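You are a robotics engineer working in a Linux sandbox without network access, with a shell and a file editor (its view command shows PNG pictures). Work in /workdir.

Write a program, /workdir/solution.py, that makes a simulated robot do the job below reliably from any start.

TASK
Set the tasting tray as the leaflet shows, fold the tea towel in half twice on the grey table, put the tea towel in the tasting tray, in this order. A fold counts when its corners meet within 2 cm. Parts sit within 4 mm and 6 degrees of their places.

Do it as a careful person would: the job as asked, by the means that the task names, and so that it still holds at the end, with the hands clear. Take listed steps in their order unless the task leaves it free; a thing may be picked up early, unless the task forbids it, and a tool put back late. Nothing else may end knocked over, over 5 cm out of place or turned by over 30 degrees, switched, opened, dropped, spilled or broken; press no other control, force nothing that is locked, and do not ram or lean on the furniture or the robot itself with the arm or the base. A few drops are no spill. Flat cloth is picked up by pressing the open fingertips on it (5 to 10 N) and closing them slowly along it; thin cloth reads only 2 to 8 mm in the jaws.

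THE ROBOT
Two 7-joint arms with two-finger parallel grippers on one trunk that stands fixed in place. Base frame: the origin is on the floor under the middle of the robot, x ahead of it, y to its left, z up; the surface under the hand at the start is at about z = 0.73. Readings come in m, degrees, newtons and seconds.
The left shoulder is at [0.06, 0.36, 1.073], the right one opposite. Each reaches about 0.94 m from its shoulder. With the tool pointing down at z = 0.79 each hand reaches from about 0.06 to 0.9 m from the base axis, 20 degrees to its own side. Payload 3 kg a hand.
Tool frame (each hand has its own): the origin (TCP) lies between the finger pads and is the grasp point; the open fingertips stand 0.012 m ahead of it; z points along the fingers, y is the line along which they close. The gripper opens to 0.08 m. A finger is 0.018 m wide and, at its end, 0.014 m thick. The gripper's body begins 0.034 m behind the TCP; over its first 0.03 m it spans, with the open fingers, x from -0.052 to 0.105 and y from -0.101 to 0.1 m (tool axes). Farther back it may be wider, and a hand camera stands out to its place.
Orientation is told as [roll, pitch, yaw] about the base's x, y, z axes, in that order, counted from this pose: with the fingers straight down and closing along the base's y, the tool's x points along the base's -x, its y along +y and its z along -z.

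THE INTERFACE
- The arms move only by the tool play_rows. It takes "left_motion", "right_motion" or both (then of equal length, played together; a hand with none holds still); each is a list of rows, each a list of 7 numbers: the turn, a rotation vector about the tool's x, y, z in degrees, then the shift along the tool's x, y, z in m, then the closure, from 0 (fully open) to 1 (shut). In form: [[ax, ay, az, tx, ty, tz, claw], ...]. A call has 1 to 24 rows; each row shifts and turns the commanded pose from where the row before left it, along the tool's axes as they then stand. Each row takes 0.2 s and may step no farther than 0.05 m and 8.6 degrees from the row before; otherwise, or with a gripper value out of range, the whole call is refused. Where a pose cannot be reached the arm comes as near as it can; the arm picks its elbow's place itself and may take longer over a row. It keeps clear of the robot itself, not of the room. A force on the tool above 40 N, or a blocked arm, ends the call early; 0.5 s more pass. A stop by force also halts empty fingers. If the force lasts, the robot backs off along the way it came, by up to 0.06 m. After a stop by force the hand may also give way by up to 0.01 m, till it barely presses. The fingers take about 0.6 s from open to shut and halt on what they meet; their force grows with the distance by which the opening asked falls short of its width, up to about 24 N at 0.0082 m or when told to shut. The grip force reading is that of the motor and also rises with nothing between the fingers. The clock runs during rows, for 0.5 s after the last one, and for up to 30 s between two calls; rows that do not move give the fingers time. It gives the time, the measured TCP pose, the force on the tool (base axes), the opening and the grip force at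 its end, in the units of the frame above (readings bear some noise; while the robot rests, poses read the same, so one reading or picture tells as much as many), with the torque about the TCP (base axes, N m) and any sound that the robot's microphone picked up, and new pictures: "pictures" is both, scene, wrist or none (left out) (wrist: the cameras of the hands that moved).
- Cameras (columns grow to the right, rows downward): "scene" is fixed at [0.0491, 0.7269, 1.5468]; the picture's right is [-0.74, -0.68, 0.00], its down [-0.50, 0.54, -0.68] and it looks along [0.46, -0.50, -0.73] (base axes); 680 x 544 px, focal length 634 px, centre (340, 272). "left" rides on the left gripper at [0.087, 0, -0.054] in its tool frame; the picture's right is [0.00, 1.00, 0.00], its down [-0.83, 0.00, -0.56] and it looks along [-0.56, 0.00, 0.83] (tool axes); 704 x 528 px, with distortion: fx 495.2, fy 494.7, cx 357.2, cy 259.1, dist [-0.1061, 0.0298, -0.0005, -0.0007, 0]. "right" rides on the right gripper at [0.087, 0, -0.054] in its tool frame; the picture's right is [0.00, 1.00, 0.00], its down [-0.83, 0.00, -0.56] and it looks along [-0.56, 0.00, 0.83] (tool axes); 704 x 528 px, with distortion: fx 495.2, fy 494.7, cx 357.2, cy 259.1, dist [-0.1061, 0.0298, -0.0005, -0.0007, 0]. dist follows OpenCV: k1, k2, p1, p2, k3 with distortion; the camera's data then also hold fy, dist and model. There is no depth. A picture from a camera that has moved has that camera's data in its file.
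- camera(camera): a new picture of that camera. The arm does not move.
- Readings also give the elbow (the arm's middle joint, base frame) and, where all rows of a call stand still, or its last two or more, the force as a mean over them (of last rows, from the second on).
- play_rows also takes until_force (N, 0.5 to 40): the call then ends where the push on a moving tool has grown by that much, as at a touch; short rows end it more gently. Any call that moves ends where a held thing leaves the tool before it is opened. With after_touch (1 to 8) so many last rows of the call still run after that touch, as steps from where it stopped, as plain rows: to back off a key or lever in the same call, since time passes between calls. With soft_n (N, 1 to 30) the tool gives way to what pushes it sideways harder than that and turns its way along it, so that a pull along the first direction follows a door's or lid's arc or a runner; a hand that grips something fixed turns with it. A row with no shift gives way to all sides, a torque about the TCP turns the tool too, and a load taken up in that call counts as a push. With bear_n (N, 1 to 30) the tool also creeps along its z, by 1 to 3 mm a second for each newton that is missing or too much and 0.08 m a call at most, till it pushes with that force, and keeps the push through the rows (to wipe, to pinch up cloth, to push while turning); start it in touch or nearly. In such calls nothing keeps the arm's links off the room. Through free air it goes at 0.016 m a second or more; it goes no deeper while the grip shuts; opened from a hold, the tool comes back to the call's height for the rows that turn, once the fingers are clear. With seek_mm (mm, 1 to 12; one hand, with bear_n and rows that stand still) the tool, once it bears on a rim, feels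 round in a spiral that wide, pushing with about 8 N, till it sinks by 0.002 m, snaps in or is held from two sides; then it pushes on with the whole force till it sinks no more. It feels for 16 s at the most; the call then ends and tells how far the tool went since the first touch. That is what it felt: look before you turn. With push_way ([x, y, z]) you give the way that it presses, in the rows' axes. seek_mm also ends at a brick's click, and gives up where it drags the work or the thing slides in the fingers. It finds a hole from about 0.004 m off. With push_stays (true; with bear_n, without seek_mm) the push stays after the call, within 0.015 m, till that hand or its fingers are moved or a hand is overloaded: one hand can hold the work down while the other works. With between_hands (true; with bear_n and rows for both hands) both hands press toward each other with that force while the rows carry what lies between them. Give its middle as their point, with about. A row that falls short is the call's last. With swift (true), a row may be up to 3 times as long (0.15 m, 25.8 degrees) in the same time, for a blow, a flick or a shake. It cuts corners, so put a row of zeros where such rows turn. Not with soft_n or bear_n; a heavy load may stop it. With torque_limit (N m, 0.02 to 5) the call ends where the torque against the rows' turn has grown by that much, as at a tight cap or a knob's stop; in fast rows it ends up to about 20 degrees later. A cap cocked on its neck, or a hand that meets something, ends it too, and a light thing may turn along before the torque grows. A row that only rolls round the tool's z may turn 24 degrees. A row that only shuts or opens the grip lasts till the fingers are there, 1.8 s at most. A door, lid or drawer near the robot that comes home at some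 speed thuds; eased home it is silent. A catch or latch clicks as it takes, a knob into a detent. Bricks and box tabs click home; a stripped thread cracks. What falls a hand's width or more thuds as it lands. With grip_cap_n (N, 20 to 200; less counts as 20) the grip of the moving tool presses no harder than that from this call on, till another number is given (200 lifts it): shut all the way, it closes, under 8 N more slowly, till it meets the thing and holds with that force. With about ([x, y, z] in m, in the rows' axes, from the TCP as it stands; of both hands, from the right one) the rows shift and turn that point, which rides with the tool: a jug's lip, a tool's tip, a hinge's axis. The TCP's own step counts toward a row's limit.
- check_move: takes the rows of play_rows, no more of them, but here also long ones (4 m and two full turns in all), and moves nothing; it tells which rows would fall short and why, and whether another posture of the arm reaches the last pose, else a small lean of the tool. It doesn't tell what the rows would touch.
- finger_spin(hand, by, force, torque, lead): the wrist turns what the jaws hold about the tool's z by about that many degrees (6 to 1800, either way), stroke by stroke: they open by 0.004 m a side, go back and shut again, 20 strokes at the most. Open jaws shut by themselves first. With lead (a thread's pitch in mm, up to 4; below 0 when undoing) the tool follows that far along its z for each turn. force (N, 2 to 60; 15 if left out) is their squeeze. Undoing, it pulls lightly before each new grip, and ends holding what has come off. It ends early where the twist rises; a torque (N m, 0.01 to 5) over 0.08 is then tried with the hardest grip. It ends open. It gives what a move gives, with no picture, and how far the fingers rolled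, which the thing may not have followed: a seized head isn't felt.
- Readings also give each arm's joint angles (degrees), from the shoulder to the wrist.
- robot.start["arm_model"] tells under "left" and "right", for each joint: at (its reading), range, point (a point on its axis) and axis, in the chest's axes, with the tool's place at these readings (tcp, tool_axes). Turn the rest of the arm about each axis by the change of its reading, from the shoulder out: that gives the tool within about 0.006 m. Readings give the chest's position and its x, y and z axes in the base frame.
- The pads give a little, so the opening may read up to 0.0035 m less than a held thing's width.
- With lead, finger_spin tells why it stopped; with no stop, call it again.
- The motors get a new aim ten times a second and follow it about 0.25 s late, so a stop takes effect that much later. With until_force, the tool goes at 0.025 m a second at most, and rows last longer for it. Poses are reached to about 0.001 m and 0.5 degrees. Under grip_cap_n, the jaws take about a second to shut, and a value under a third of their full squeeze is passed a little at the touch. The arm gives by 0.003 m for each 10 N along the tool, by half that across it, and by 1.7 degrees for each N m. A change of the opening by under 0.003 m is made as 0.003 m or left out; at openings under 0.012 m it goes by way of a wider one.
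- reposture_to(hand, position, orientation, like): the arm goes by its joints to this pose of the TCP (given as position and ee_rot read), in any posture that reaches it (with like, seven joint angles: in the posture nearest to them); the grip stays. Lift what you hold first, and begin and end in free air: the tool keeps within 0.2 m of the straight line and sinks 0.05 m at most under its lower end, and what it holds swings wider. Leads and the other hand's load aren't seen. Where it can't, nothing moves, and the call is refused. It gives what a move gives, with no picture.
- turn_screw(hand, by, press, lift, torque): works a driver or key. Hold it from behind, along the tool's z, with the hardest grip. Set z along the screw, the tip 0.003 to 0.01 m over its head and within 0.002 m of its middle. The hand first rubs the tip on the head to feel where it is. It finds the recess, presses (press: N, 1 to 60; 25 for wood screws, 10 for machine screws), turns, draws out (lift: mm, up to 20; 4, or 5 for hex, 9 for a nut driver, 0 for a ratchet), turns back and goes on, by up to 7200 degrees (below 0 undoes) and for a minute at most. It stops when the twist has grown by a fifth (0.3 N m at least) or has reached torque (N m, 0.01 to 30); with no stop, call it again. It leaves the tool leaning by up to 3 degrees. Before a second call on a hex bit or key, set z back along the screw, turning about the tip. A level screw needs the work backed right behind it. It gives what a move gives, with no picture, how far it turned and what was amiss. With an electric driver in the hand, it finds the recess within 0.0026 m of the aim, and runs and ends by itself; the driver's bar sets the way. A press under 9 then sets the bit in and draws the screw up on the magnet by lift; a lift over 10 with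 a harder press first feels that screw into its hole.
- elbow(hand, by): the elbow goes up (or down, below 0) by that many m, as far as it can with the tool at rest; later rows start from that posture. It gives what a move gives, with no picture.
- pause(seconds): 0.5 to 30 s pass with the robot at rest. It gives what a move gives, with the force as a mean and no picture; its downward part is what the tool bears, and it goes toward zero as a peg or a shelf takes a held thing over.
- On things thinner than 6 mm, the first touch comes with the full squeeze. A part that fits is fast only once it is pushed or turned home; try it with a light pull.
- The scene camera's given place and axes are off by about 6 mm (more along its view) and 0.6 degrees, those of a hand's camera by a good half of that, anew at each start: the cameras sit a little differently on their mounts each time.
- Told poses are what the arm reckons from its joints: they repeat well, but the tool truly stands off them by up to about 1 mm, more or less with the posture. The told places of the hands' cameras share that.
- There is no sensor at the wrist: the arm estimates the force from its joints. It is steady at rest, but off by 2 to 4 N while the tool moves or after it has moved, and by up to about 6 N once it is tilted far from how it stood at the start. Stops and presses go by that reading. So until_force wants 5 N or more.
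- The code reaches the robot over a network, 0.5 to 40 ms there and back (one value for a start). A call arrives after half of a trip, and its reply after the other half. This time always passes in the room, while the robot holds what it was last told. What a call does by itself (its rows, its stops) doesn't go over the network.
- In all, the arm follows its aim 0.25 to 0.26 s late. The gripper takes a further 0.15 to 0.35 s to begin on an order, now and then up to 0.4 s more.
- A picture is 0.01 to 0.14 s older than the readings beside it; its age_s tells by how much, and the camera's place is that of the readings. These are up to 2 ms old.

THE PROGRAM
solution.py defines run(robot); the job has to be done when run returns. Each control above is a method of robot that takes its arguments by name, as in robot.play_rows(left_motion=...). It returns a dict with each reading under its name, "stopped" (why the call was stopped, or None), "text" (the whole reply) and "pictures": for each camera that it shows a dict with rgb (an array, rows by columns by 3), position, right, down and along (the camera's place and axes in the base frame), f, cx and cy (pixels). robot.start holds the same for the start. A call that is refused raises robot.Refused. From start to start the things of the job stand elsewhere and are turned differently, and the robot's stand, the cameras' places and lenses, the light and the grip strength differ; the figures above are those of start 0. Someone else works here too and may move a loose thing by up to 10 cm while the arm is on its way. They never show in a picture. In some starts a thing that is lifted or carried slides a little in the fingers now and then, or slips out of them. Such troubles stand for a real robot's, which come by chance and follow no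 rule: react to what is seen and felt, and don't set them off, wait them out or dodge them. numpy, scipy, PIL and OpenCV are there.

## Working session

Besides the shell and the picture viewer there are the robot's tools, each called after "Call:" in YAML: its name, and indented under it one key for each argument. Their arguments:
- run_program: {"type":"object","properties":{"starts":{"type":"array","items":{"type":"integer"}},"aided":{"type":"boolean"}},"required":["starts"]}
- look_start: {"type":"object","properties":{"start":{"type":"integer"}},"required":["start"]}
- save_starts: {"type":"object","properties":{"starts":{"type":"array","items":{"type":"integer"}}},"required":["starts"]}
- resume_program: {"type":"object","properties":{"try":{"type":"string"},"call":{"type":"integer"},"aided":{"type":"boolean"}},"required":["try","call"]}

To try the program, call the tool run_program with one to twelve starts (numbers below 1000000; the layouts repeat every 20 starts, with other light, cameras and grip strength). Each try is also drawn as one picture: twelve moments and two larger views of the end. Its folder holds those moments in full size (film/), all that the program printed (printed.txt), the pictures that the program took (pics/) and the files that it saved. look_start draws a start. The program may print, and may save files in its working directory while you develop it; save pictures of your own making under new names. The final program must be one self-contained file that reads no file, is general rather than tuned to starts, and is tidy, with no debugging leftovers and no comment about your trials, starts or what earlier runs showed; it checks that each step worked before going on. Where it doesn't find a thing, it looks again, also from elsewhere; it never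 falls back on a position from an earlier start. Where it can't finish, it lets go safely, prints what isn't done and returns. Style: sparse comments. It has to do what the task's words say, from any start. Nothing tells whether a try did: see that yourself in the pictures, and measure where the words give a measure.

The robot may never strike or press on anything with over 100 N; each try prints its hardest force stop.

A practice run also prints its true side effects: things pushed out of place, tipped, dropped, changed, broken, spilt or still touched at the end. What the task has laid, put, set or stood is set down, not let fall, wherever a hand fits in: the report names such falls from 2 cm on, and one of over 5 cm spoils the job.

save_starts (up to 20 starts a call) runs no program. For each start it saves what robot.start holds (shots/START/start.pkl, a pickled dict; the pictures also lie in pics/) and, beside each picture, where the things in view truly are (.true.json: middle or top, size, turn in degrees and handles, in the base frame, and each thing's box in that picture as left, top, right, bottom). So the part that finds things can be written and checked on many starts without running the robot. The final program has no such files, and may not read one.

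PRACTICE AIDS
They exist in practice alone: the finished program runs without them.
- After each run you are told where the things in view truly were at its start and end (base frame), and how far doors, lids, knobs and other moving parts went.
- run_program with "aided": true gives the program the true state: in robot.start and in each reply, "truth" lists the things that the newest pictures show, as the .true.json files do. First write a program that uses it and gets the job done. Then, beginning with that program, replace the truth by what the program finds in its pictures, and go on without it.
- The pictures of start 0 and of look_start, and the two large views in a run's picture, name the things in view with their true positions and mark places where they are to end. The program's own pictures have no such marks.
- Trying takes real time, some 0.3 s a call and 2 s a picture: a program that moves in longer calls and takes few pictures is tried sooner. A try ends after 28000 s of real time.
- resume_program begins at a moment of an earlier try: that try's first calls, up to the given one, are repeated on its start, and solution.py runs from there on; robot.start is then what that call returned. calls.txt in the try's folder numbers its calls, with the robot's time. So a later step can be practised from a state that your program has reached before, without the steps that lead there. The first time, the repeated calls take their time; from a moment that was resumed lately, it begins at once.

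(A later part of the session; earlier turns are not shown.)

```bash
cd /workdir; sed -n 1,175p src/40_tray.py; sed -n 312,478p src/40_tray.py
```

```text
# ---------------------------------------------------------------- setting the tray

SURVEY = ((0.12, 0.27), (0.08, 0.33), (0.14, 0.05), (0.1, 0.48), (0.0, 0.2), (0.22, 0.25), (0.1, -0.15))
SEARCH = [np.zeros(2)] + [r * way(a) for r, first in ((0.0016, 0), (0.003, 30)) for a in range(first, 360, 60)]


def part_points(part):
    return outline([(h, part.radius) for h in (0, part.height / 2, part.height)], count=12)[0]


def grasp_pose(part, foot, yaw, lean):
    """The tool's pose with its pads on the upper end of the part."""
    axes = tool(yaw, lean)
    height = part.tips + 0.012 * np.cos(np.radians(lean)) + 0.008 * abs(np.sin(np.radians(lean)))
    middle = min(height - 0.003, (part.tips + part.height) / 2)
    return foot + UP * middle + axes[:, 2] * (height - middle) / axes[2, 2], axes


def slant_grasp(part, foot, yaw, lean):
    """The same for any lean, where nothing round the part limits how low the fingers reach."""
    axes = tool(yaw, lean)
    return foot + UP * (part.tips + part.height) / 2 - 0.005 * axes[:, 2], axes


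class Hold:
    """Where a part sits in the fingers. Its edges, as seen right after gripping, tell if it slides or swings."""

    def __init__(self, part, hand, view, stand):
        self.part, self.hand = part, hand
        self.points, self.tangents = outline(part.face + part.sides, heading(carried(np.linalg.inv(stand), view.place)), 55, 60)
        self.seat = np.linalg.inv(view.hand) @ stand
        self.down = -self.seat[:3, 2]
        self.seat[1, 3] = 0
        nudges = [frame([x, y, 0], np.eye(3)) @ self.seat for x, y in block((-0.003, 0.003), (-0.003, 0.003), (0, 0), 0.0004)[:, :2]]
        sharpness = self.profiles(view, nudges)[..., 4:9].max(-1).mean(-1)
        self.seat[1, 3] = nudges[sharpness.argmax()][1, 3]
        self.first, self.slide = self.seat, 0.0
        self.edges = self.profiles(view, [self.seat])[0]
        self.edges -= self.edges.mean(-1, keepdims=True)

    def profiles(self, view, seats):
        """For each seat and each circle of the part, the mean edge strength across it."""
        poses = view.hand @ np.array(seats)
        uv, ahead = (view.project(p @ poses[:, :3, :3].transpose(0, 2, 1) + poses[:, None, :3, 3])
                     for p in (self.points, self.points + 0.0005 * self.tangents))
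        normal = (ahead - uv)[..., ::-1] * [1, -1] / (np.linalg.norm(ahead - uv, axis=-1, keepdims=True) + 1e-9)
        across = sample(view.log, uv[:, :, None] + normal[:, :, None] * np.linspace(-8.5, 8.5, 14)[:, None])
        slope = np.linalg.norm(np.diff(across, axis=2), axis=-1)
        return (slope / (slope + 0.06)).reshape(len(seats), len(self.part.face + self.part.sides), -1, 13).mean(2)

    def moved(self, slide, swing):
        return frame(slide * self.down, Rotation.from_euler("y", swing, degrees=True).as_matrix()) @ self.first

    def best(self, view, slides, swings, circles):
        trials = [(slide, swing) for slide in slides for swing in swings]
        now, then = self.profiles(view, [self.moved(*t) for t in trials])[:, :circles], self.edges[:circles]
        now -= now.mean(-1, keepdims=True)
        power = (then ** 2).sum()
        match = (now * then).sum((1, 2)) / np.sqrt(power * np.maximum((now ** 2).sum((1, 2)), 0.5 * power))
        return float(match.max()), trials[match.argmax()]

    def update(self, view):
        """Follow a slide by the upper circles, as the foot may be hidden; returns whether the part hangs straight."""
        upper = sum(height > 0.005 for height, _ in self.part.face + self.part.sides)
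        still = self.best(view, self.slide + np.array([-0.0003, 0, 0.0003]), [0], upper)[0]
        slid, (slide, _) = self.best(view, np.arange(-0.01, 0.02, 0.0003), [0], upper)
        note("   hold", round(still, 2), round(slid, 2), round(slide * 1e3, 1))
        if max(still, slid) < 0.6:
            swung, motion = self.best(view, np.arange(-0.003, 0.012, 0.0006), np.arange(-30, 30.1, 1.2), None)
            note("   swung", round(swung, 2), round(motion[0] * 1e3, 1), round(motion[1], 1))
            if swung > 0.8:
                self.seat = self.moved(*motion)
                return abs(motion[1]) < 3
        if slid > still + 0.15:
            self.slide = slide
        self.seat = self.moved(self.slide, 0)
        return max(still, slid) > 0.4

    def load(self, slack=0.0):
        points = carried(self.seat, part_points(self.part))
        return np.r_[points, points + slack * self.down]

    def pose_for(self, foot, yaw):
        """The tool's pose that stands the part upright on this point."""
        upright = self.seat[:3, :3].T
        axes = spin(yaw - heading(upright[:, 1]) + 90) @ upright
        return foot - axes @ self.seat[:3, 3], axes

    def mask(self, view):
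        corners = view.project(carried(view.hand, self.load() * 1.05), True)
        cv2.fillConvexPoly(view.free, cv2.convexHull(corners.astype(np.int32)), 0)


class TraySetter:
    def __init__(self, bench):
        self.bench, self.arms = bench, bench.arms
        self.hold = None
        self.cup_doubted = False

    def goal(self, part):
        return at(self.bench.tray.pocket(part.pocket), part.seat)

    def overlook(self, k):
        return self.bench.look_at("right", at(self.bench.tray.spot(*SURVEY[k])), 0.5, 12 * (k % 2), 30 - 18 * (k % 2))

    def survey(self, wanted):
        """Look over the table until the wanted part is found."""
        bench = self.bench
        views = []
        bench.loose.pop(wanted, None)
        for k in range(len(SURVEY)):
            views.append(self.overlook(k))
            bench.note_borders(views[-1])
            self.note_parts(views)
            missing = [p for p in LEAFLET_ORDER if bench.foot_of(p) is None]
            if bench.leaflet and wanted not in missing and (not missing or k >= 3):
                return
        if wanted not in bench.loose:
            raise Trouble(f"the {wanted.name} was not found")

    def note_parts(self, views):
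        bench = self.bench
        grid = Grid(bench.tray.row - [0.2, 0.3], bench.tray.row + [0.42, 0.7], 0.001)
        taken = [bench.foot_of(p) for p in bench.seated]
        towel, found = Cloth(views[-1], grid, bench.tray, 0.03), {}
        for part in LEAFLET_ORDER:
            if part in bench.seated:
                continue
            for score, xy in spot_part(views[-1], part, grid, count=6 if part is CADDY else 4):
                if part is CADDY and towel.area > 0.008 and towel.covers(xy):
                    score -= 0.2
                if score > (0.55 if part.colour in (is_grey, is_green) else 0.3) and all(dist(xy, t) > 0.028 for t in taken):
                    if part.colour is is_grey and CUP not in bench.seated:
                        score = self.agreement(views, part, xy)
                    found[part] = max(found.get(part, (0.35, None)), (score, xy), key=lambda f: f[0])
        bench.loose.update({part: at(xy) for part, (_, xy) in found.items() if xy is not None})
        note("  parts", {p.name: (round(s, 2), None if xy is None else xy.round(3).tolist()) for p, (s, xy) in found.items()})

    @staticmethod
    def agreement(views, part, xy):
        """Cup and basket have the same rim. It coincides between views only at its true height, and the cup's is white."""
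        feet = [(view, fit_part(view, part, at(xy))) for view in views if view.sees(at(xy, part.height))]
        feet = [(view, foot) for view, foot in feet if foot is not None and dist(foot, xy) < 0.02]
        if len(feet) < 2 or (min(whiteness(view, part, foot) for view, foot in feet) > 0.27) != (part is CUP):
            return 0.0
        return float(ramp(np.median([dist(foot, xy) for _, foot in feet[:-1]]), 0.006, 0.001))

    def inspect(self, part, foot):
        """Where the part stands near this place, seen aslant and from above, and whether it stands level."""
        views = [self.bench.look_at("right", foot + UP * part.height, 0.19, 0, pitch) for pitch in (0, 34)]
        foot = locate(views, part, foot)
        note("  inspect", part.name, None if foot is None else (((foot - self.goal(part)) * 1e3).round(1), [round(fit_level(v, part.face, foot)[1], 2) for v in views]), self.arms.robot.truth.get(TRUE[part.name], {}).get("tilt"))
        return foot, foot is not None and fit_level(views[0], part.face, foot, give=0.003)[1] > 0.72

    def awkwardness(self, hand, point, axes, width, without):
        points = hand_points(width) @ axes.T + point
        gap = min(self.bench.room(points, without), points[:, 2].min() - TABLE + 0.002)
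        effort = max(strain(hand, point, axes), strain(hand, point + 0.07 * UP, axes))
        return ramp(gap, 0.016, 0.004) + 10 * ramp(gap, 0.004, -0.02) + effort ** 2 + 10 * ramp(effort, 0.85, 1.2)

    def stance(self, hand, part, foot, lean, width, without, grasp=grasp_pose):
        """The best turn of the hand at this place: (cost, yaw)."""
        return min((self.awkwardness(hand, *grasp(part, foot, yaw, lean), width, without) + abs(yaw) / 300, yaw)
                   for yaw in range(-100, 101, 10))

    def plan(self, hand, part, goal):
        """(cost, lean, yaw to take it, yaw to put it down); the lean stays, so the part stays upright."""
        foot, options = self.bench.loose[part], []
        stack = [part, part.under, part.under and part.under.under]
        for lean in (0, 10, -10, 18, -18, 26):
            take = self.stance(hand, part, foot, lean, min(part.grip + 0.022, 0.08), stack if foot[2] > TABLE + 0.02 else [part])
            put = self.stance(hand, part, goal, lean, part.grip + 0.012, stack)
            options.append((take[0] + put[0] + abs(lean) / 40, lean, take[1], put[1]))
        return min(options)

    def find_tipped(self, part):
        """The frame at the part's foot if it lies or leans somewhere, else None."""
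        bench = self.bench

        def clear(xy, share):
            return bench.room(at(xy, 0.015)[None], [part, "tray"]) > share * part.radius

        views = [self.overlook(k) for k in range(len(SURVEY))]
        grid = Grid(bench.tray.row - [0.12, 0.25], bench.tray.row + [0.36, 0.6], 0.002)
        towel = Cloth(views[1], Grid(bench.tray.row - [0.12, 0.25], bench.tray.row + [0.4, 0.8], 0.001), bench.tray, 0.02)
        spots = [xy for xy in stray_spots(views, part, grid, 24)
                 if clear(xy, 0.3) and not (part is CADDY and towel.area > 0.008 and towel.covers(xy))]
        guesses = sorted((search_pose(views, part, xy, 0.018) for xy in spots[:6]), key=lambda guess: -guess[0])
        note("  guesses", [(round(s, 2), (m * 1e3).round(), round(tilt(a))) for s, m, a in guesses])
        found = []
        for score, middle, _ in guesses:
            settled = len(found) > 1 or any(f[0] > score + 0.1 or dist(f[1], middle) < 0.02 for f in found)
            if score > 0.33 and clear(middle, 0.6) and not settled:
                views = [bench.look_at("right", middle, 0.23, *turn) for turn in ((-80, 0), (0, 0), (0, 50), (80, 0))]
                score, middle, axis = search_pose(views, part, middle, 0.008)
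                if tilt(axis) > 30 and part in (TIMER, CADDY):
                    axis = (sand_down if part is TIMER else mouth_up)(views, middle, axis)
                found.append((score, middle, axis))
                note("  tipped", round(score, 2), (middle * 1e3).round(), round(tilt(found[-1][2])), round(heading(found[-1][2])), self.arms.robot.truth.get(TRUE[part.name]))
        score, middle, axis = max(found, key=lambda f: f[0], default=(0.0, None, UP))
        if score < (0.5 if part is CADDY else 0.38) or not 15 < tilt(axis) < 135:
            return None
        return frame(middle - axis * part.height / 2, Rotation.from_euler("yz", [tilt(axis), heading(axis)], degrees=True).as_matrix())

    def ways_to_stand(self, hand, part, stand, opening):
        """Each as (cost, hand, the tool's frame to take it, where and with what yaw to put it down)."""
        spot = self.free_spot(hand)
        for lean in range(-70, 71, 7):
            cost, put_yaw = self.stance(hand, part, spot, lean, opening, [], slant_grasp)
            for side, roll in product((0, 180), range(-30, 31, 6)):
                pose = stand @ frame(*slant_grasp(part, np.zeros(3), side + roll, lean))
                extra = self.awkwardness(hand, pose[:3, 3], pose[:3, :3], opening, []) + (hand == "left")
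                yield cost + extra + (abs(lean) + abs(roll) + tilt(-pose[:3, 2])) / 200, hand, pose, spot, put_yaw

    def lay_clear(self, part, stand, opening):
        """Take a tipped part from above and lay it where the hand has room to stand it up."""
        bench, arms = self.bench, self.arms
        middle, along = carried(stand, UP * part.height / 2), heading(stand[:3, 2])
        spot = self.free_spot("right") + UP * (middle[2] - TABLE)
        options = []
        for turn in range(-135, 181, 45):
            motion = frame(spot, spin(turn)) @ frame(-middle, np.eye(3))
            later = min(option[0] for option in self.ways_to_stand("right", part, motion @ stand, opening))
            for yaw, shift, roll in product((along, along + 180), (-0.3, 0, 0.3), (-20, 0, 20)):
                take = frame(middle + shift * (part.height - 0.01) * stand[:3, 2] + 0.004 * UP, tool(yaw, 0, roll))
                cost = sum(self.awkwardness("right", p[:3, 3], p[:3, :3], part.grip + 0.008, []) for p in (take, motion @ take))
                options.append((cost + later + abs(shift) + abs(roll) / 60 + abs(turn) / 400, take, motion))
        cost, take, motion = min(options, key=lambda option: option[0])
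        note("  lay clear", round(cost, 2), take[:3, 3], tilt(-take[:3, 2]), heading(motion[:3, 0]), spot)
        point, axes, put = take[:3, 3], take[:3, :3], motion @ take
        bench.park("left")
        arms.opening["right"] = part.grip + 0.008
        bench.travel("right", point - 0.06 * axes[:, 2], axes, margin=0.02)
        arms.move("right", point, axes, 0.005, until_force=12)
        arms.grip(["right"], 0.0)
        if arms.width("right") < 0.6 * part.grip:
            raise Trouble(f"the {part.name} is not in the fingers")
        arms.shift(["right"], 0.035 * UP, 0.01)
        load = carried(np.linalg.inv(take) @ stand, part_points(part))
        bench.travel("right", put[:3, 3] + 0.02 * UP, put[:3, :3], load, margin=0.006, step=0.03)
        arms.move("right", put[:3, 3] - 0.002 * UP, put[:3, :3], 0.003, until_force=9)
        arms.grip(["right"], part.grip + 0.008)
        arms.shift(["right"], -0.06 * put[:3, 2], 0.015)

    def stand_up(self, part, stand, tried):
        """Take a tipped part across its upper end, turn it upright and set it on the table; returns whether it stands."""
        bench, arms = self.bench, self.arms
        bench.loose.pop(part, None)
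        opening = part.grip + 0.014
        ways = [option for hand in HANDS for option in self.ways_to_stand(hand, part, stand, opening)]
        cost, hand, pose, spot, put_yaw = min(ways, key=lambda option: option[0])
        point, axes = pose[:3, 3], pose[:3, :3]
        note("  stand up", round(cost, 2), hand, round(tilt(-axes[:, 2])), round(axes[2, 0], 2), round(heading(axes[:, 1]) - 90), put_yaw, spot)
        if (tried % 2 if cost > 3 else tried % 3 == 0):
            self.lay_clear(part, stand, opening)
            return False
        if cost > 6:
            raise Trouble(f"the {part.name} lies out of reach")
        bench.park(other_hand(hand))
        arms.opening[hand] = opening
        bench.travel(hand, point - 0.05 * axes[:, 2] + 0.05 * UP, axes, margin=0.02)
        arms.move(hand, point - 0.045 * axes[:, 2], axes, 0.02)
        self.grasp(hand, part, stand, point, axes)
        arms.shift([hand], 0.025 * UP, 0.008)
        self.put_down(spot, put_yaw)
        bench.park("left")
        return True

    def recover(self):
        """Set down what is held, get the hands clear and find the tray again."""
        bench, arms = self.bench, self.arms
        if self.holding():
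            hand = self.hold.hand
            try:
                self.put_down(self.free_spot(hand), heading(arms.axes(hand)[:, 1]) - 90)
            except Trouble:
                if self.holding():
                    raise
        if self.hold:
            point, goal = arms.point(self.hold.hand), self.goal(self.hold.part)
            bench.loose[self.hold.part], self.hold = goal if dist(point, goal) < 0.03 else at(point), None
        for hand in HANDS:
            if arms.point(hand)[2] < TABLE + 0.16:
                arms.grip([hand], min(arms.width(hand) + 0.012, 0.08))
                arms.shift([hand], 0.08 * UP, 0.02)
        bench.park("left")
        bench.find_tray()

    def find(self, part):
        """Bring the part's place up to date; returns whether it sits where it belongs."""
        bench = self.bench
        for surveyed in (False, True):
            if part in bench.loose and bench.tray.gap(bench.loose[part]) < 0:
                foot, level = self.inspect(part, bench.loose[part])
                if foot is not None:
                    bench.loose[part] = foot
                    return level and dist(foot, self.goal(part)) < 0.006 and abs(foot[2] - self.goal(part)[2]) < 0.004
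            if not surveyed:
                self.survey(part)
        return False

    def recheck(self):
        """Whatever no longer shows in its place counts as loose again."""
        bench = self.bench
        view = bench.find_tray()
        for part in (CUP_LID, TIMER, CADDY_LID):
            foot = fit_part(view, part, self.goal(part))
            if foot is None or dist(foot, self.goal(part)) > 0.005:
                bench.seated.remove(part)
                bench.loose[part] = self.goal(part)

    def seat(self, part):
        bench, upset, tried = self.bench, False, 0
        for _ in range(9):
            try:
                if upset and part in PROFILES and (stand := self.find_tipped(part)) is not None:
                    tried += 1
                    if not self.stand_up(part, stand, tried):
                        continue
                upset = False
                if self.find(part):
                    del bench.loose[part]
                    bench.seated.append(part)
                    return
                self.set_part(part)
            except Trouble as trouble:
                note("TROUBLE", trouble, self.arms.robot.truth.get(TRUE[part.name]))
                upset = True
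                self.recover()
        raise Trouble(f"the {part.name} could not be set")

    def run(self):
        bench = self.bench
        for rechecks in range(3):
            for part in LEAFLET_ORDER:
                if part not in bench.seated:
                    self.seat(part)
            if rechecks < 2:
                self.recheck()
            if not bench.loose:
                return
```

```bash
cd /workdir; sed -n 1,330p src/60_towel.py
```

```text
# ---------------------------------------------------------------- folding the towel

# Axes to lean the hand about: any, the one that keeps both fingertips equally high, and the pinched ridge.
ANY, LEVEL, RIDGE = tuple(range(0, 360, 30)), (90, 270), (0, 180)
FACING = {"left": -90.0, "right": 90.0}
STRIP_OVERHANG, PACKET_OVERHANG = 0.021, 0.019
# The second fold's way as (share of the run, height, roll).
FLIP = (((0.035, 0.04, -70), (0.15, 0.105, -48), (0.325, 0.148, -22), (0.5, 0.157, 0)),
        ((0.675, 0.14, 22), (0.87, 0.072, 42), (1, 0.04, 35)))


@dataclass
class Grip:
    xy: np.ndarray
    yaw: float
    opening: float = 0.05
    still: tuple = (0.0, 0.0)
    pitch: float = 0.0


def sides(corners):
    """Lengths of the left, far, right and near side."""
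    return np.linalg.norm(np.roll(corners, -1, 0) - corners, axis=1)


def diagonals(corners):
    return np.linalg.norm(corners[:2] - corners[2:], axis=1)


def bisector(corners, k):
    return unit(unit(corners[k - 1] - corners[k]) + unit(corners[k - 3] - corners[k]))


def crease(corners):
    """(middle, heading, length) of the line that best folds the far corners onto the near ones."""
    spans = corners[1:3] - corners[::3]
    offset = (corners[0] + corners[1] - corners[2] - corners[3]) / 2
    turns = heading(offset) + np.arange(-10, 10, 0.1)
    turn = min(turns, key=lambda t: (offset @ way(t + 90)) ** 2 + np.mean((spans @ way(t)) ** 2))
    return corners.mean(0), turn, np.linalg.norm(offset)


def leant(lean, yaw):
    """The tool's axes with the wrist so many degrees farther from the robot than the fingers."""
    return Rotation.from_euler("y", lean, degrees=True).as_matrix() @ tool(yaw)


def abreast(y, gap, places):
    """Points for both hands, side by side, at each (x, height)."""
    return {hand: [at(np.array([x, y]) + gap / 2 * OUTWARD[hand], z) for x, z in places] for hand in HANDS}


class TowelFolder:
    def __init__(self, bench):
        self.bench, self.arms = bench, bench.arms
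        self.folds = 0
        self.tips_tried = 0
        self.misses = 0
        self.spreads = 0
        self.turns = 0
        self.all_turns = 0
        self.turned = False
        self.pulls = 0
        self.ironed = set()
        self.refolds = 0
        self.length = LONG
        self.lined_up = False
        self.place = bench.tray.spot(0.13, 0.5)

    # The free part of the table: from its near edge to the leaflet, and leftwards from the tray.
    @property
    def near(self):
        edge = self.bench.near_edge
        return edge[0] + edge[1] * (self.right + 0.3) if edge else self.bench.tray.row[0] - 0.093

    @property
    def far(self):
        feet = [self.bench.leaflet_x(self.right + y) for y in (0.05, 0.45)] if self.bench.leaflet else []
        return min(feet + [self.near + 0.42])

    @property
    def right(self):
        return max(self.bench.tray.spot(ahead, 0.105)[1] for ahead in (-0.04, 0.32))

    @property
    def lane(self):
        return float(np.clip(0.52, self.near + 0.17, self.far - 0.17))

    @property
    def flat_place(self):
        return np.array([self.near + np.clip(0.63 - self.near, 0.16, 0.17), self.centre_line(0.35)])

    def centre_line(self, room):
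        """Where both arms work easily on something that needs this much room from the tray."""
        return max(self.right + room, np.interp(self.near, (0.25, 0.47), (-0.02, 0.08)))

    def posture(self, hand, point, yaw, bearings=ANY, pitch=0.0):
        """(cost, axes) with the least lean that the arm needs here, about one of these axes."""
        body = hand_points(0.05)
        body = body[body[:, 2] < -0.03]
        best = (np.inf, None)
        for lean in range(0, 41 if bearings == LEVEL else 76, 5):
            if lean / 40 > best[0]:
                break
            for bearing in bearings if lean else (0,):
                axes = Rotation.from_rotvec(np.radians(lean) * np.r_[way(yaw + bearing), 0]).as_matrix() @ tool(yaw, pitch)
                effort = strain(hand, point, axes)
                cost = lean / (15 if bearings == LEVEL else 40) + effort ** 2 + 10 * max(0.0, effort - 0.7)
                if cost < best[0]:
                    points = body @ axes.T + point
                    over = points[points[:, 0] > self.near - 0.01, 2].min(initial=2) - TABLE
                    cost += 10 * ramp(min(self.bench.room(points), over), 0.01, -0.01)
                    best = min(best, (cost, axes), key=lambda b: b[0])
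        return best

    def yaw(self, hand):
        return heading(self.arms.axes(hand)[:, 1]) - 90

    def holding(self, hand):
        return self.arms.opening[hand] == 0 and 0.0008 < self.arms.width(hand) < 0.025

    def lead(self, paths, yaws, step=0.03, bearings=ANY, pitch=0.0):
        """Carry the towel along straight legs."""
        poses = {hand: [] for hand in paths}
        last = {hand: self.arms.point(hand) for hand in paths}
        for goals in zip(*paths.values()):
            count = int(max(np.linalg.norm(goal - last[hand]) for hand, goal in zip(paths, goals)) / 0.15) + 1
            for hand, goal in zip(paths, goals):
                points = np.linspace(last[hand], goal, count + 1)[1:]
                poses[hand] += [(p, self.posture(hand, p, yaws[hand], bearings, pitch)[1]) for p in points]
                last[hand] = goal
        self.carry(poses, step)

    def carry(self, poses, step):
        stopped = self.arms.follow(poses, step)
        if stopped or not all(map(self.holding, poses)):
            raise Trouble(f"the towel was not carried through ({stopped or 'it slipped out'})")
        if any(np.linalg.norm(self.arms.point(hand) - path[-1][0]) > 0.02 for hand, path in poses.items()):
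            raise Trouble("a hand fell short with the towel")

    def press(self, hands, depth):
        """Feel down for the cloth and press on it; a stop ends the press of both hands, so both touch first."""
        arms = self.arms
        for hand in hands:
            if not arms.move(hand, at(arms.point(hand), 0.004), step=0.004, until_force=8):
                raise Trouble("the fingers did not reach the towel")
        arms.shift(hands, -depth * UP)
        note("   press", [(round((arms.point(h)[2] - TABLE) * 1e3, 1), round(arms.force(h)[2])) for h in hands])

    def work_fingers(self, openings, still):
        """Open or shut slowly while pressing; a stop by force halts the fingers, so go on after it."""
        if still is None:
            self.arms.grip_each(dict.fromkeys(openings, 0.018))
        for _ in range(3 if still else 0):
            stroke = max(abs(self.arms.width(hand) - opening) for hand, opening in openings.items())
            if stroke < 0.012 or not self.arms.grip_each(openings, int(stroke / 0.0037), still):
                break
            note("  halted", [self.arms.width(h) for h in openings])
        self.arms.grip_each(openings)

    def bite(self, depth, still):
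        """Press, shut the fingers and lift a little; still tells for each hand which finger keeps its place."""
        arms, hands = self.arms, list(still)
        self.press(hands, max(depth, min(0.0025 + 0.0012 * self.misses, 0.005)))
        self.work_fingers(dict.fromkeys(hands, 0.0), still if np.any(list(still.values())) else None)
        if all(map(self.holding, hands)):
            arms.shift(hands, 0.02 * UP, 0.005)
        note("  pinched", [arms.width(h) for h in hands])
        if not all(map(self.holding, hands)):
            self.let_go(hands)
            raise Trouble("the towel is not in the fingers")
        self.misses = 0

    def hover(self, grips, pile=0.025):
        """Bring the fingers just over the cloth; pile is how high it may lie there."""
        for hand, grip in grips.items():
            self.arms.opening[hand] = grip.opening
            axes = self.posture(hand, at(grip.xy, 0.013), grip.yaw, LEVEL, grip.pitch)[1]
            self.bench.travel(hand, at(grip.xy, pile + 0.05), axes, step=0.048)
            self.arms.move(hand, at(grip.xy, pile + 0.015), axes, 0.02)

    def pinch(self, grips, pile=0.025, depth=0.0025):
        self.hover(grips, pile)
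        self.bite(depth, {hand: grip.still for hand, grip in grips.items()})

    def tip_grip(self, hand, tip):
        """Across a narrow tip, else along one of its edges."""
        self.tips_tried += 1
        xy = tip.point + 0.02 * tip.inward
        turns = (0, 180) if tip.angle < 65 and self.tips_tried % 3 else (45, 135, -45, -135)
        yaw = min((wrap(heading(tip.inward) + turn) for turn in turns),
                  key=lambda y: self.posture(hand, at(xy, 0.013), y, LEVEL)[0] + abs(y - FACING[hand] / 2) / 200)
        note("  tip", hand, (tip.point * 1e3).round(), round(tip.angle), round(yaw))
        return {hand: Grip(xy, yaw)}

    def lift_off(self, hands):
        self.arms.follow({h: [(p, self.posture(h, p, self.yaw(h))[1])] for h in hands for p in [self.arms.point(h) + 0.07 * UP]}, 0.02)

    def let_go(self, hands):
        self.arms.grip(hands, 0.045)
        self.lift_off(hands)
        for hand in filter(self.snagged, hands):
            self.unhook(hand)

    def snagged(self, hand):
        """Whether green cloth hides one of the dark fingertips from the hand's camera."""
        view, half = self.arms.look(hand), self.arms.width(hand) / 2
        pad = block((0.009, 0.009), (half + 0.002, half + 0.011), (-0.003, 0.009), 0.002)
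        colours = [sample(view.rgb, view.project(carried(view.hand, pad * [1, side, 1]))) for side in (-1, 1)]
        return max((hues(rgb)[0] < -0.3).mean() for rgb in colours) > 0.5

    def unhook(self, hand):
        """Hold the towel's tail with the other hand and draw the finger out of the cloth."""
        arms, other = self.arms, other_hand(hand)
        end = at((self.lane, self.right + 0.33) + 0.19 * OUTWARD[hand], 0.1)
        arms.move(hand, end, self.posture(hand, end, FACING[hand])[1])
        tail = self.cloth_at(other, end[:2] - 0.25 * OUTWARD[hand], 0.46).farthest(end)
        self.pinch(self.tip_grip(other, tail), 0.035)
        arms.shift([hand], 0.4 * unit(end - arms.point(other) + 0.3 * UP), until_force=15)
        self.let_go([other])

    def cloth_at(self, hand, xy, distance, yaw=0.0):
        view = self.bench.look_at(hand, at(xy + 0.11 * distance * way(yaw)), distance, yaw)
        return Cloth(view, Grid.around(xy, 0.42, 0.001), self.bench.tray)

    def look(self):
        """The whole towel, with both hands clear of it."""
        bench = self.bench
        elsewhere = [bench.tray.spot(*spot) for spot in ((0.13, 0.5), (0.18, 0.05), (0.2, 0.75), (0.0, 0.3), (0.35, 0.3))]
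        for xy in [self.place] + elsewhere:
            for distance in ((0.52, 0.46, 0.34)[self.folds], 0.56, 0.62):
                hand, other = HANDS if xy[1] > self.right + 0.03 else HANDS[::-1]
                if dist(self.arms.point(other), PARK[other]) > 0.02:
                    bench.park(other)
                cloth = self.cloth_at(hand, xy, distance)
                if cloth.area < 0.004 or (cloth.middle > [self.far + 0.1, self.right + 0.85]).any():
                    break
                self.place = xy = cloth.middle
                if cloth.whole or distance > 0.6:
                    return cloth
        raise Trouble("the towel was not found")

    def fetch(self, cloth):
        """Bring the towel over from the tray's side."""
        self.bench.park("left")
        self.pinch({"right": Grip(cloth.deepest(), 90.0, 0.04)}, 0.06)
        above = at((self.lane, self.right + 0.3), 0.45)
        self.lead({"right": [at(self.arms.point("right"), 0.45), above, at(above, 0.07)]}, FACING)
        self.let_go(["right"])
        self.place = above[:2]

    def trail(self, height):
        """Let the towel hang from the left hand and draw it over the table's edge; the tip of its tail is then a corner."""
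        start = np.array([self.near, max(self.right + 0.14, -0.12)])
        held = self.arms.point("left")
        self.lead({"left": [at(held, 0.25), at((held[:2] + start) / 2, 0.48), at(start - [0.05, 0], 0.48), at(start - [0.05, 0], height - 0.06)]}, FACING, 0.04)
        self.arms.wait(0.5)
        rec(self, "hang")
        path = ((0.1, 0.02, height - 0.03), (0.32, 0.08, height), (0.31, 0.25, 0.75 * height), (0.29, 0.44, 0.06))
        self.lead({"left": [at(start + [x, y], z) for x, y, z in path]}, FACING, 0.03)
        self.place = start + [0.2, 0.26]
        return self.arms.point("left")

    def open_out(self, cloth):
        """Get hold of two opposite corners and lay the towel down as two triangles."""
        arms, deepest, self.lined_up = self.arms, cloth.deepest(), False
        if self.bench.tray.gap(deepest[None])[0] < 0.01 or self.posture("left", at(deepest, 0.013), -90, LEVEL)[0] > 4:
            return self.fetch(cloth)
        tip = cloth.farthest(cloth.middle + [0.05, 0])
        first = deepest if self.folds else tip.point + 0.06 * tip.inward
        self.pinch({"left": Grip(first, min(heading(tip.inward), wrap(heading(tip.inward) + 180), key=lambda y: abs(y + 45)))}, 0.04)
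        self.refolds += self.folds > 0
        self.folds = self.spreads = self.turns = 0
        end = self.trail(0.27)
        for least in (0.39, 0.37, 0.3):
            self.let_go(["left"])
            tail = self.look().farthest(end)
            rec(self, "tail", tail=tail.point, length=dist(tail.point, end), angle=tail.angle)
            self.pinch(self.tip_grip("left", tail), 0.035)
            end = self.trail(0.36)
            tail = self.cloth_at("right", self.place - [0.04, 0.18], 0.46, 20).farthest(end)
            rec(self, "tail", tail=tail.point, length=dist(tail.point, end), angle=tail.angle)
            if dist(tail.point, end) > least:
                break
            self.bench.park("right")
        else:
            raise Trouble("the towel does not hang out")
        self.pinch(self.tip_grip("right", tail), 0.035)
        gap = dist(*map(arms.point, HANDS))
        y, end = self.centre_line(0.37), np.clip(0.36, self.near + 0.05, self.far - 0.29)
        self.lead({hand: [arms.point(hand) + 0.08 * UP] for hand in HANDS}, {hand: self.yaw(hand) for hand in HANDS})
        self.lead(abreast(y - 0.03, gap, [(self.lane, 0.35)]), FACING)
        gap = self.tauten(0.485)
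        rec(self, "diagonal", gap=gap)
        gap -= 0.008 + 0.3 * max(0.0, gap - LONG)
        self.lead(abreast(y, gap, [(self.far - 0.03, 0.32)] + self.downhill(end, 0.025)), FACING)
        self.let_go(HANDS)
        self.place = np.array([end + 0.12, y])

    def downhill(self, end, height):
        """From before the leaflet towards the robot, gently at first so that the tail trails."""
        return [(end + (self.far - 0.03 - end) * run, height + (0.27 - height) * drop)
                for run, drop in ((1, 1), (0.68, 0.8), (0.38, 0.54), (0.14, 0.24), (0, 0))]

    def over_edge(self, y, gap, hang, yaws, end, height, pitch=0.0):
        """Let the cloth down in front of the table and draw it over the edge, so that its tail cannot tuck under."""
        self.lead(abreast(y, gap, [(self.near - 0.035, hang + 0.05)]), yaws, 0.03, RIDGE, pitch)
        self.arms.wait(0.5)
        reach = hang - 0.06
        places = [(-0.03, reach), (0.5 * reach, max(0.6 * reach, height + 0.03)), (reach, height + 0.018), (end, height)]
        self.lead(abreast(y, gap, [(self.near + x, z) for x, z in places]), yaws, 0.02, RIDGE, pitch)

    def edge_grip(self, cloth, tip, along, side):
        """At this end of a long edge, which runs along from it with the towel on that side."""
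        ring = cloth.outline[np.abs(np.linalg.norm(cloth.outline - tip, axis=1) - 0.058) < 0.002]
        border = unit(ring[(ring @ side).argmax()] - tip) if len(ring) else side
        tip = tip + 0.004 * self.misses * along
        if border @ along < 0.45:
            return Grip(tip + 0.013 * along + 0.028 * side, heading(along), 0.036)
        return Grip(tip + 0.025 * unit(along + border), heading(along), 0.045)

    def tauten(self, longest, force=6):
        """Draw the hands apart until the towel between them is straight; returns their gap."""
        arms = self.arms
        line = arms.point("left") - arms.point("right")
        arms.shift(["left"], unit(line) * (longest - np.linalg.norm(line)), 0.005, until_force=force)
        note("  span", round(np.linalg.norm(line), 3), round(dist(*map(arms.point, HANDS)), 3), [arms.width(h) for h in HANDS])
        return dist(*map(arms.point, HANDS))
```

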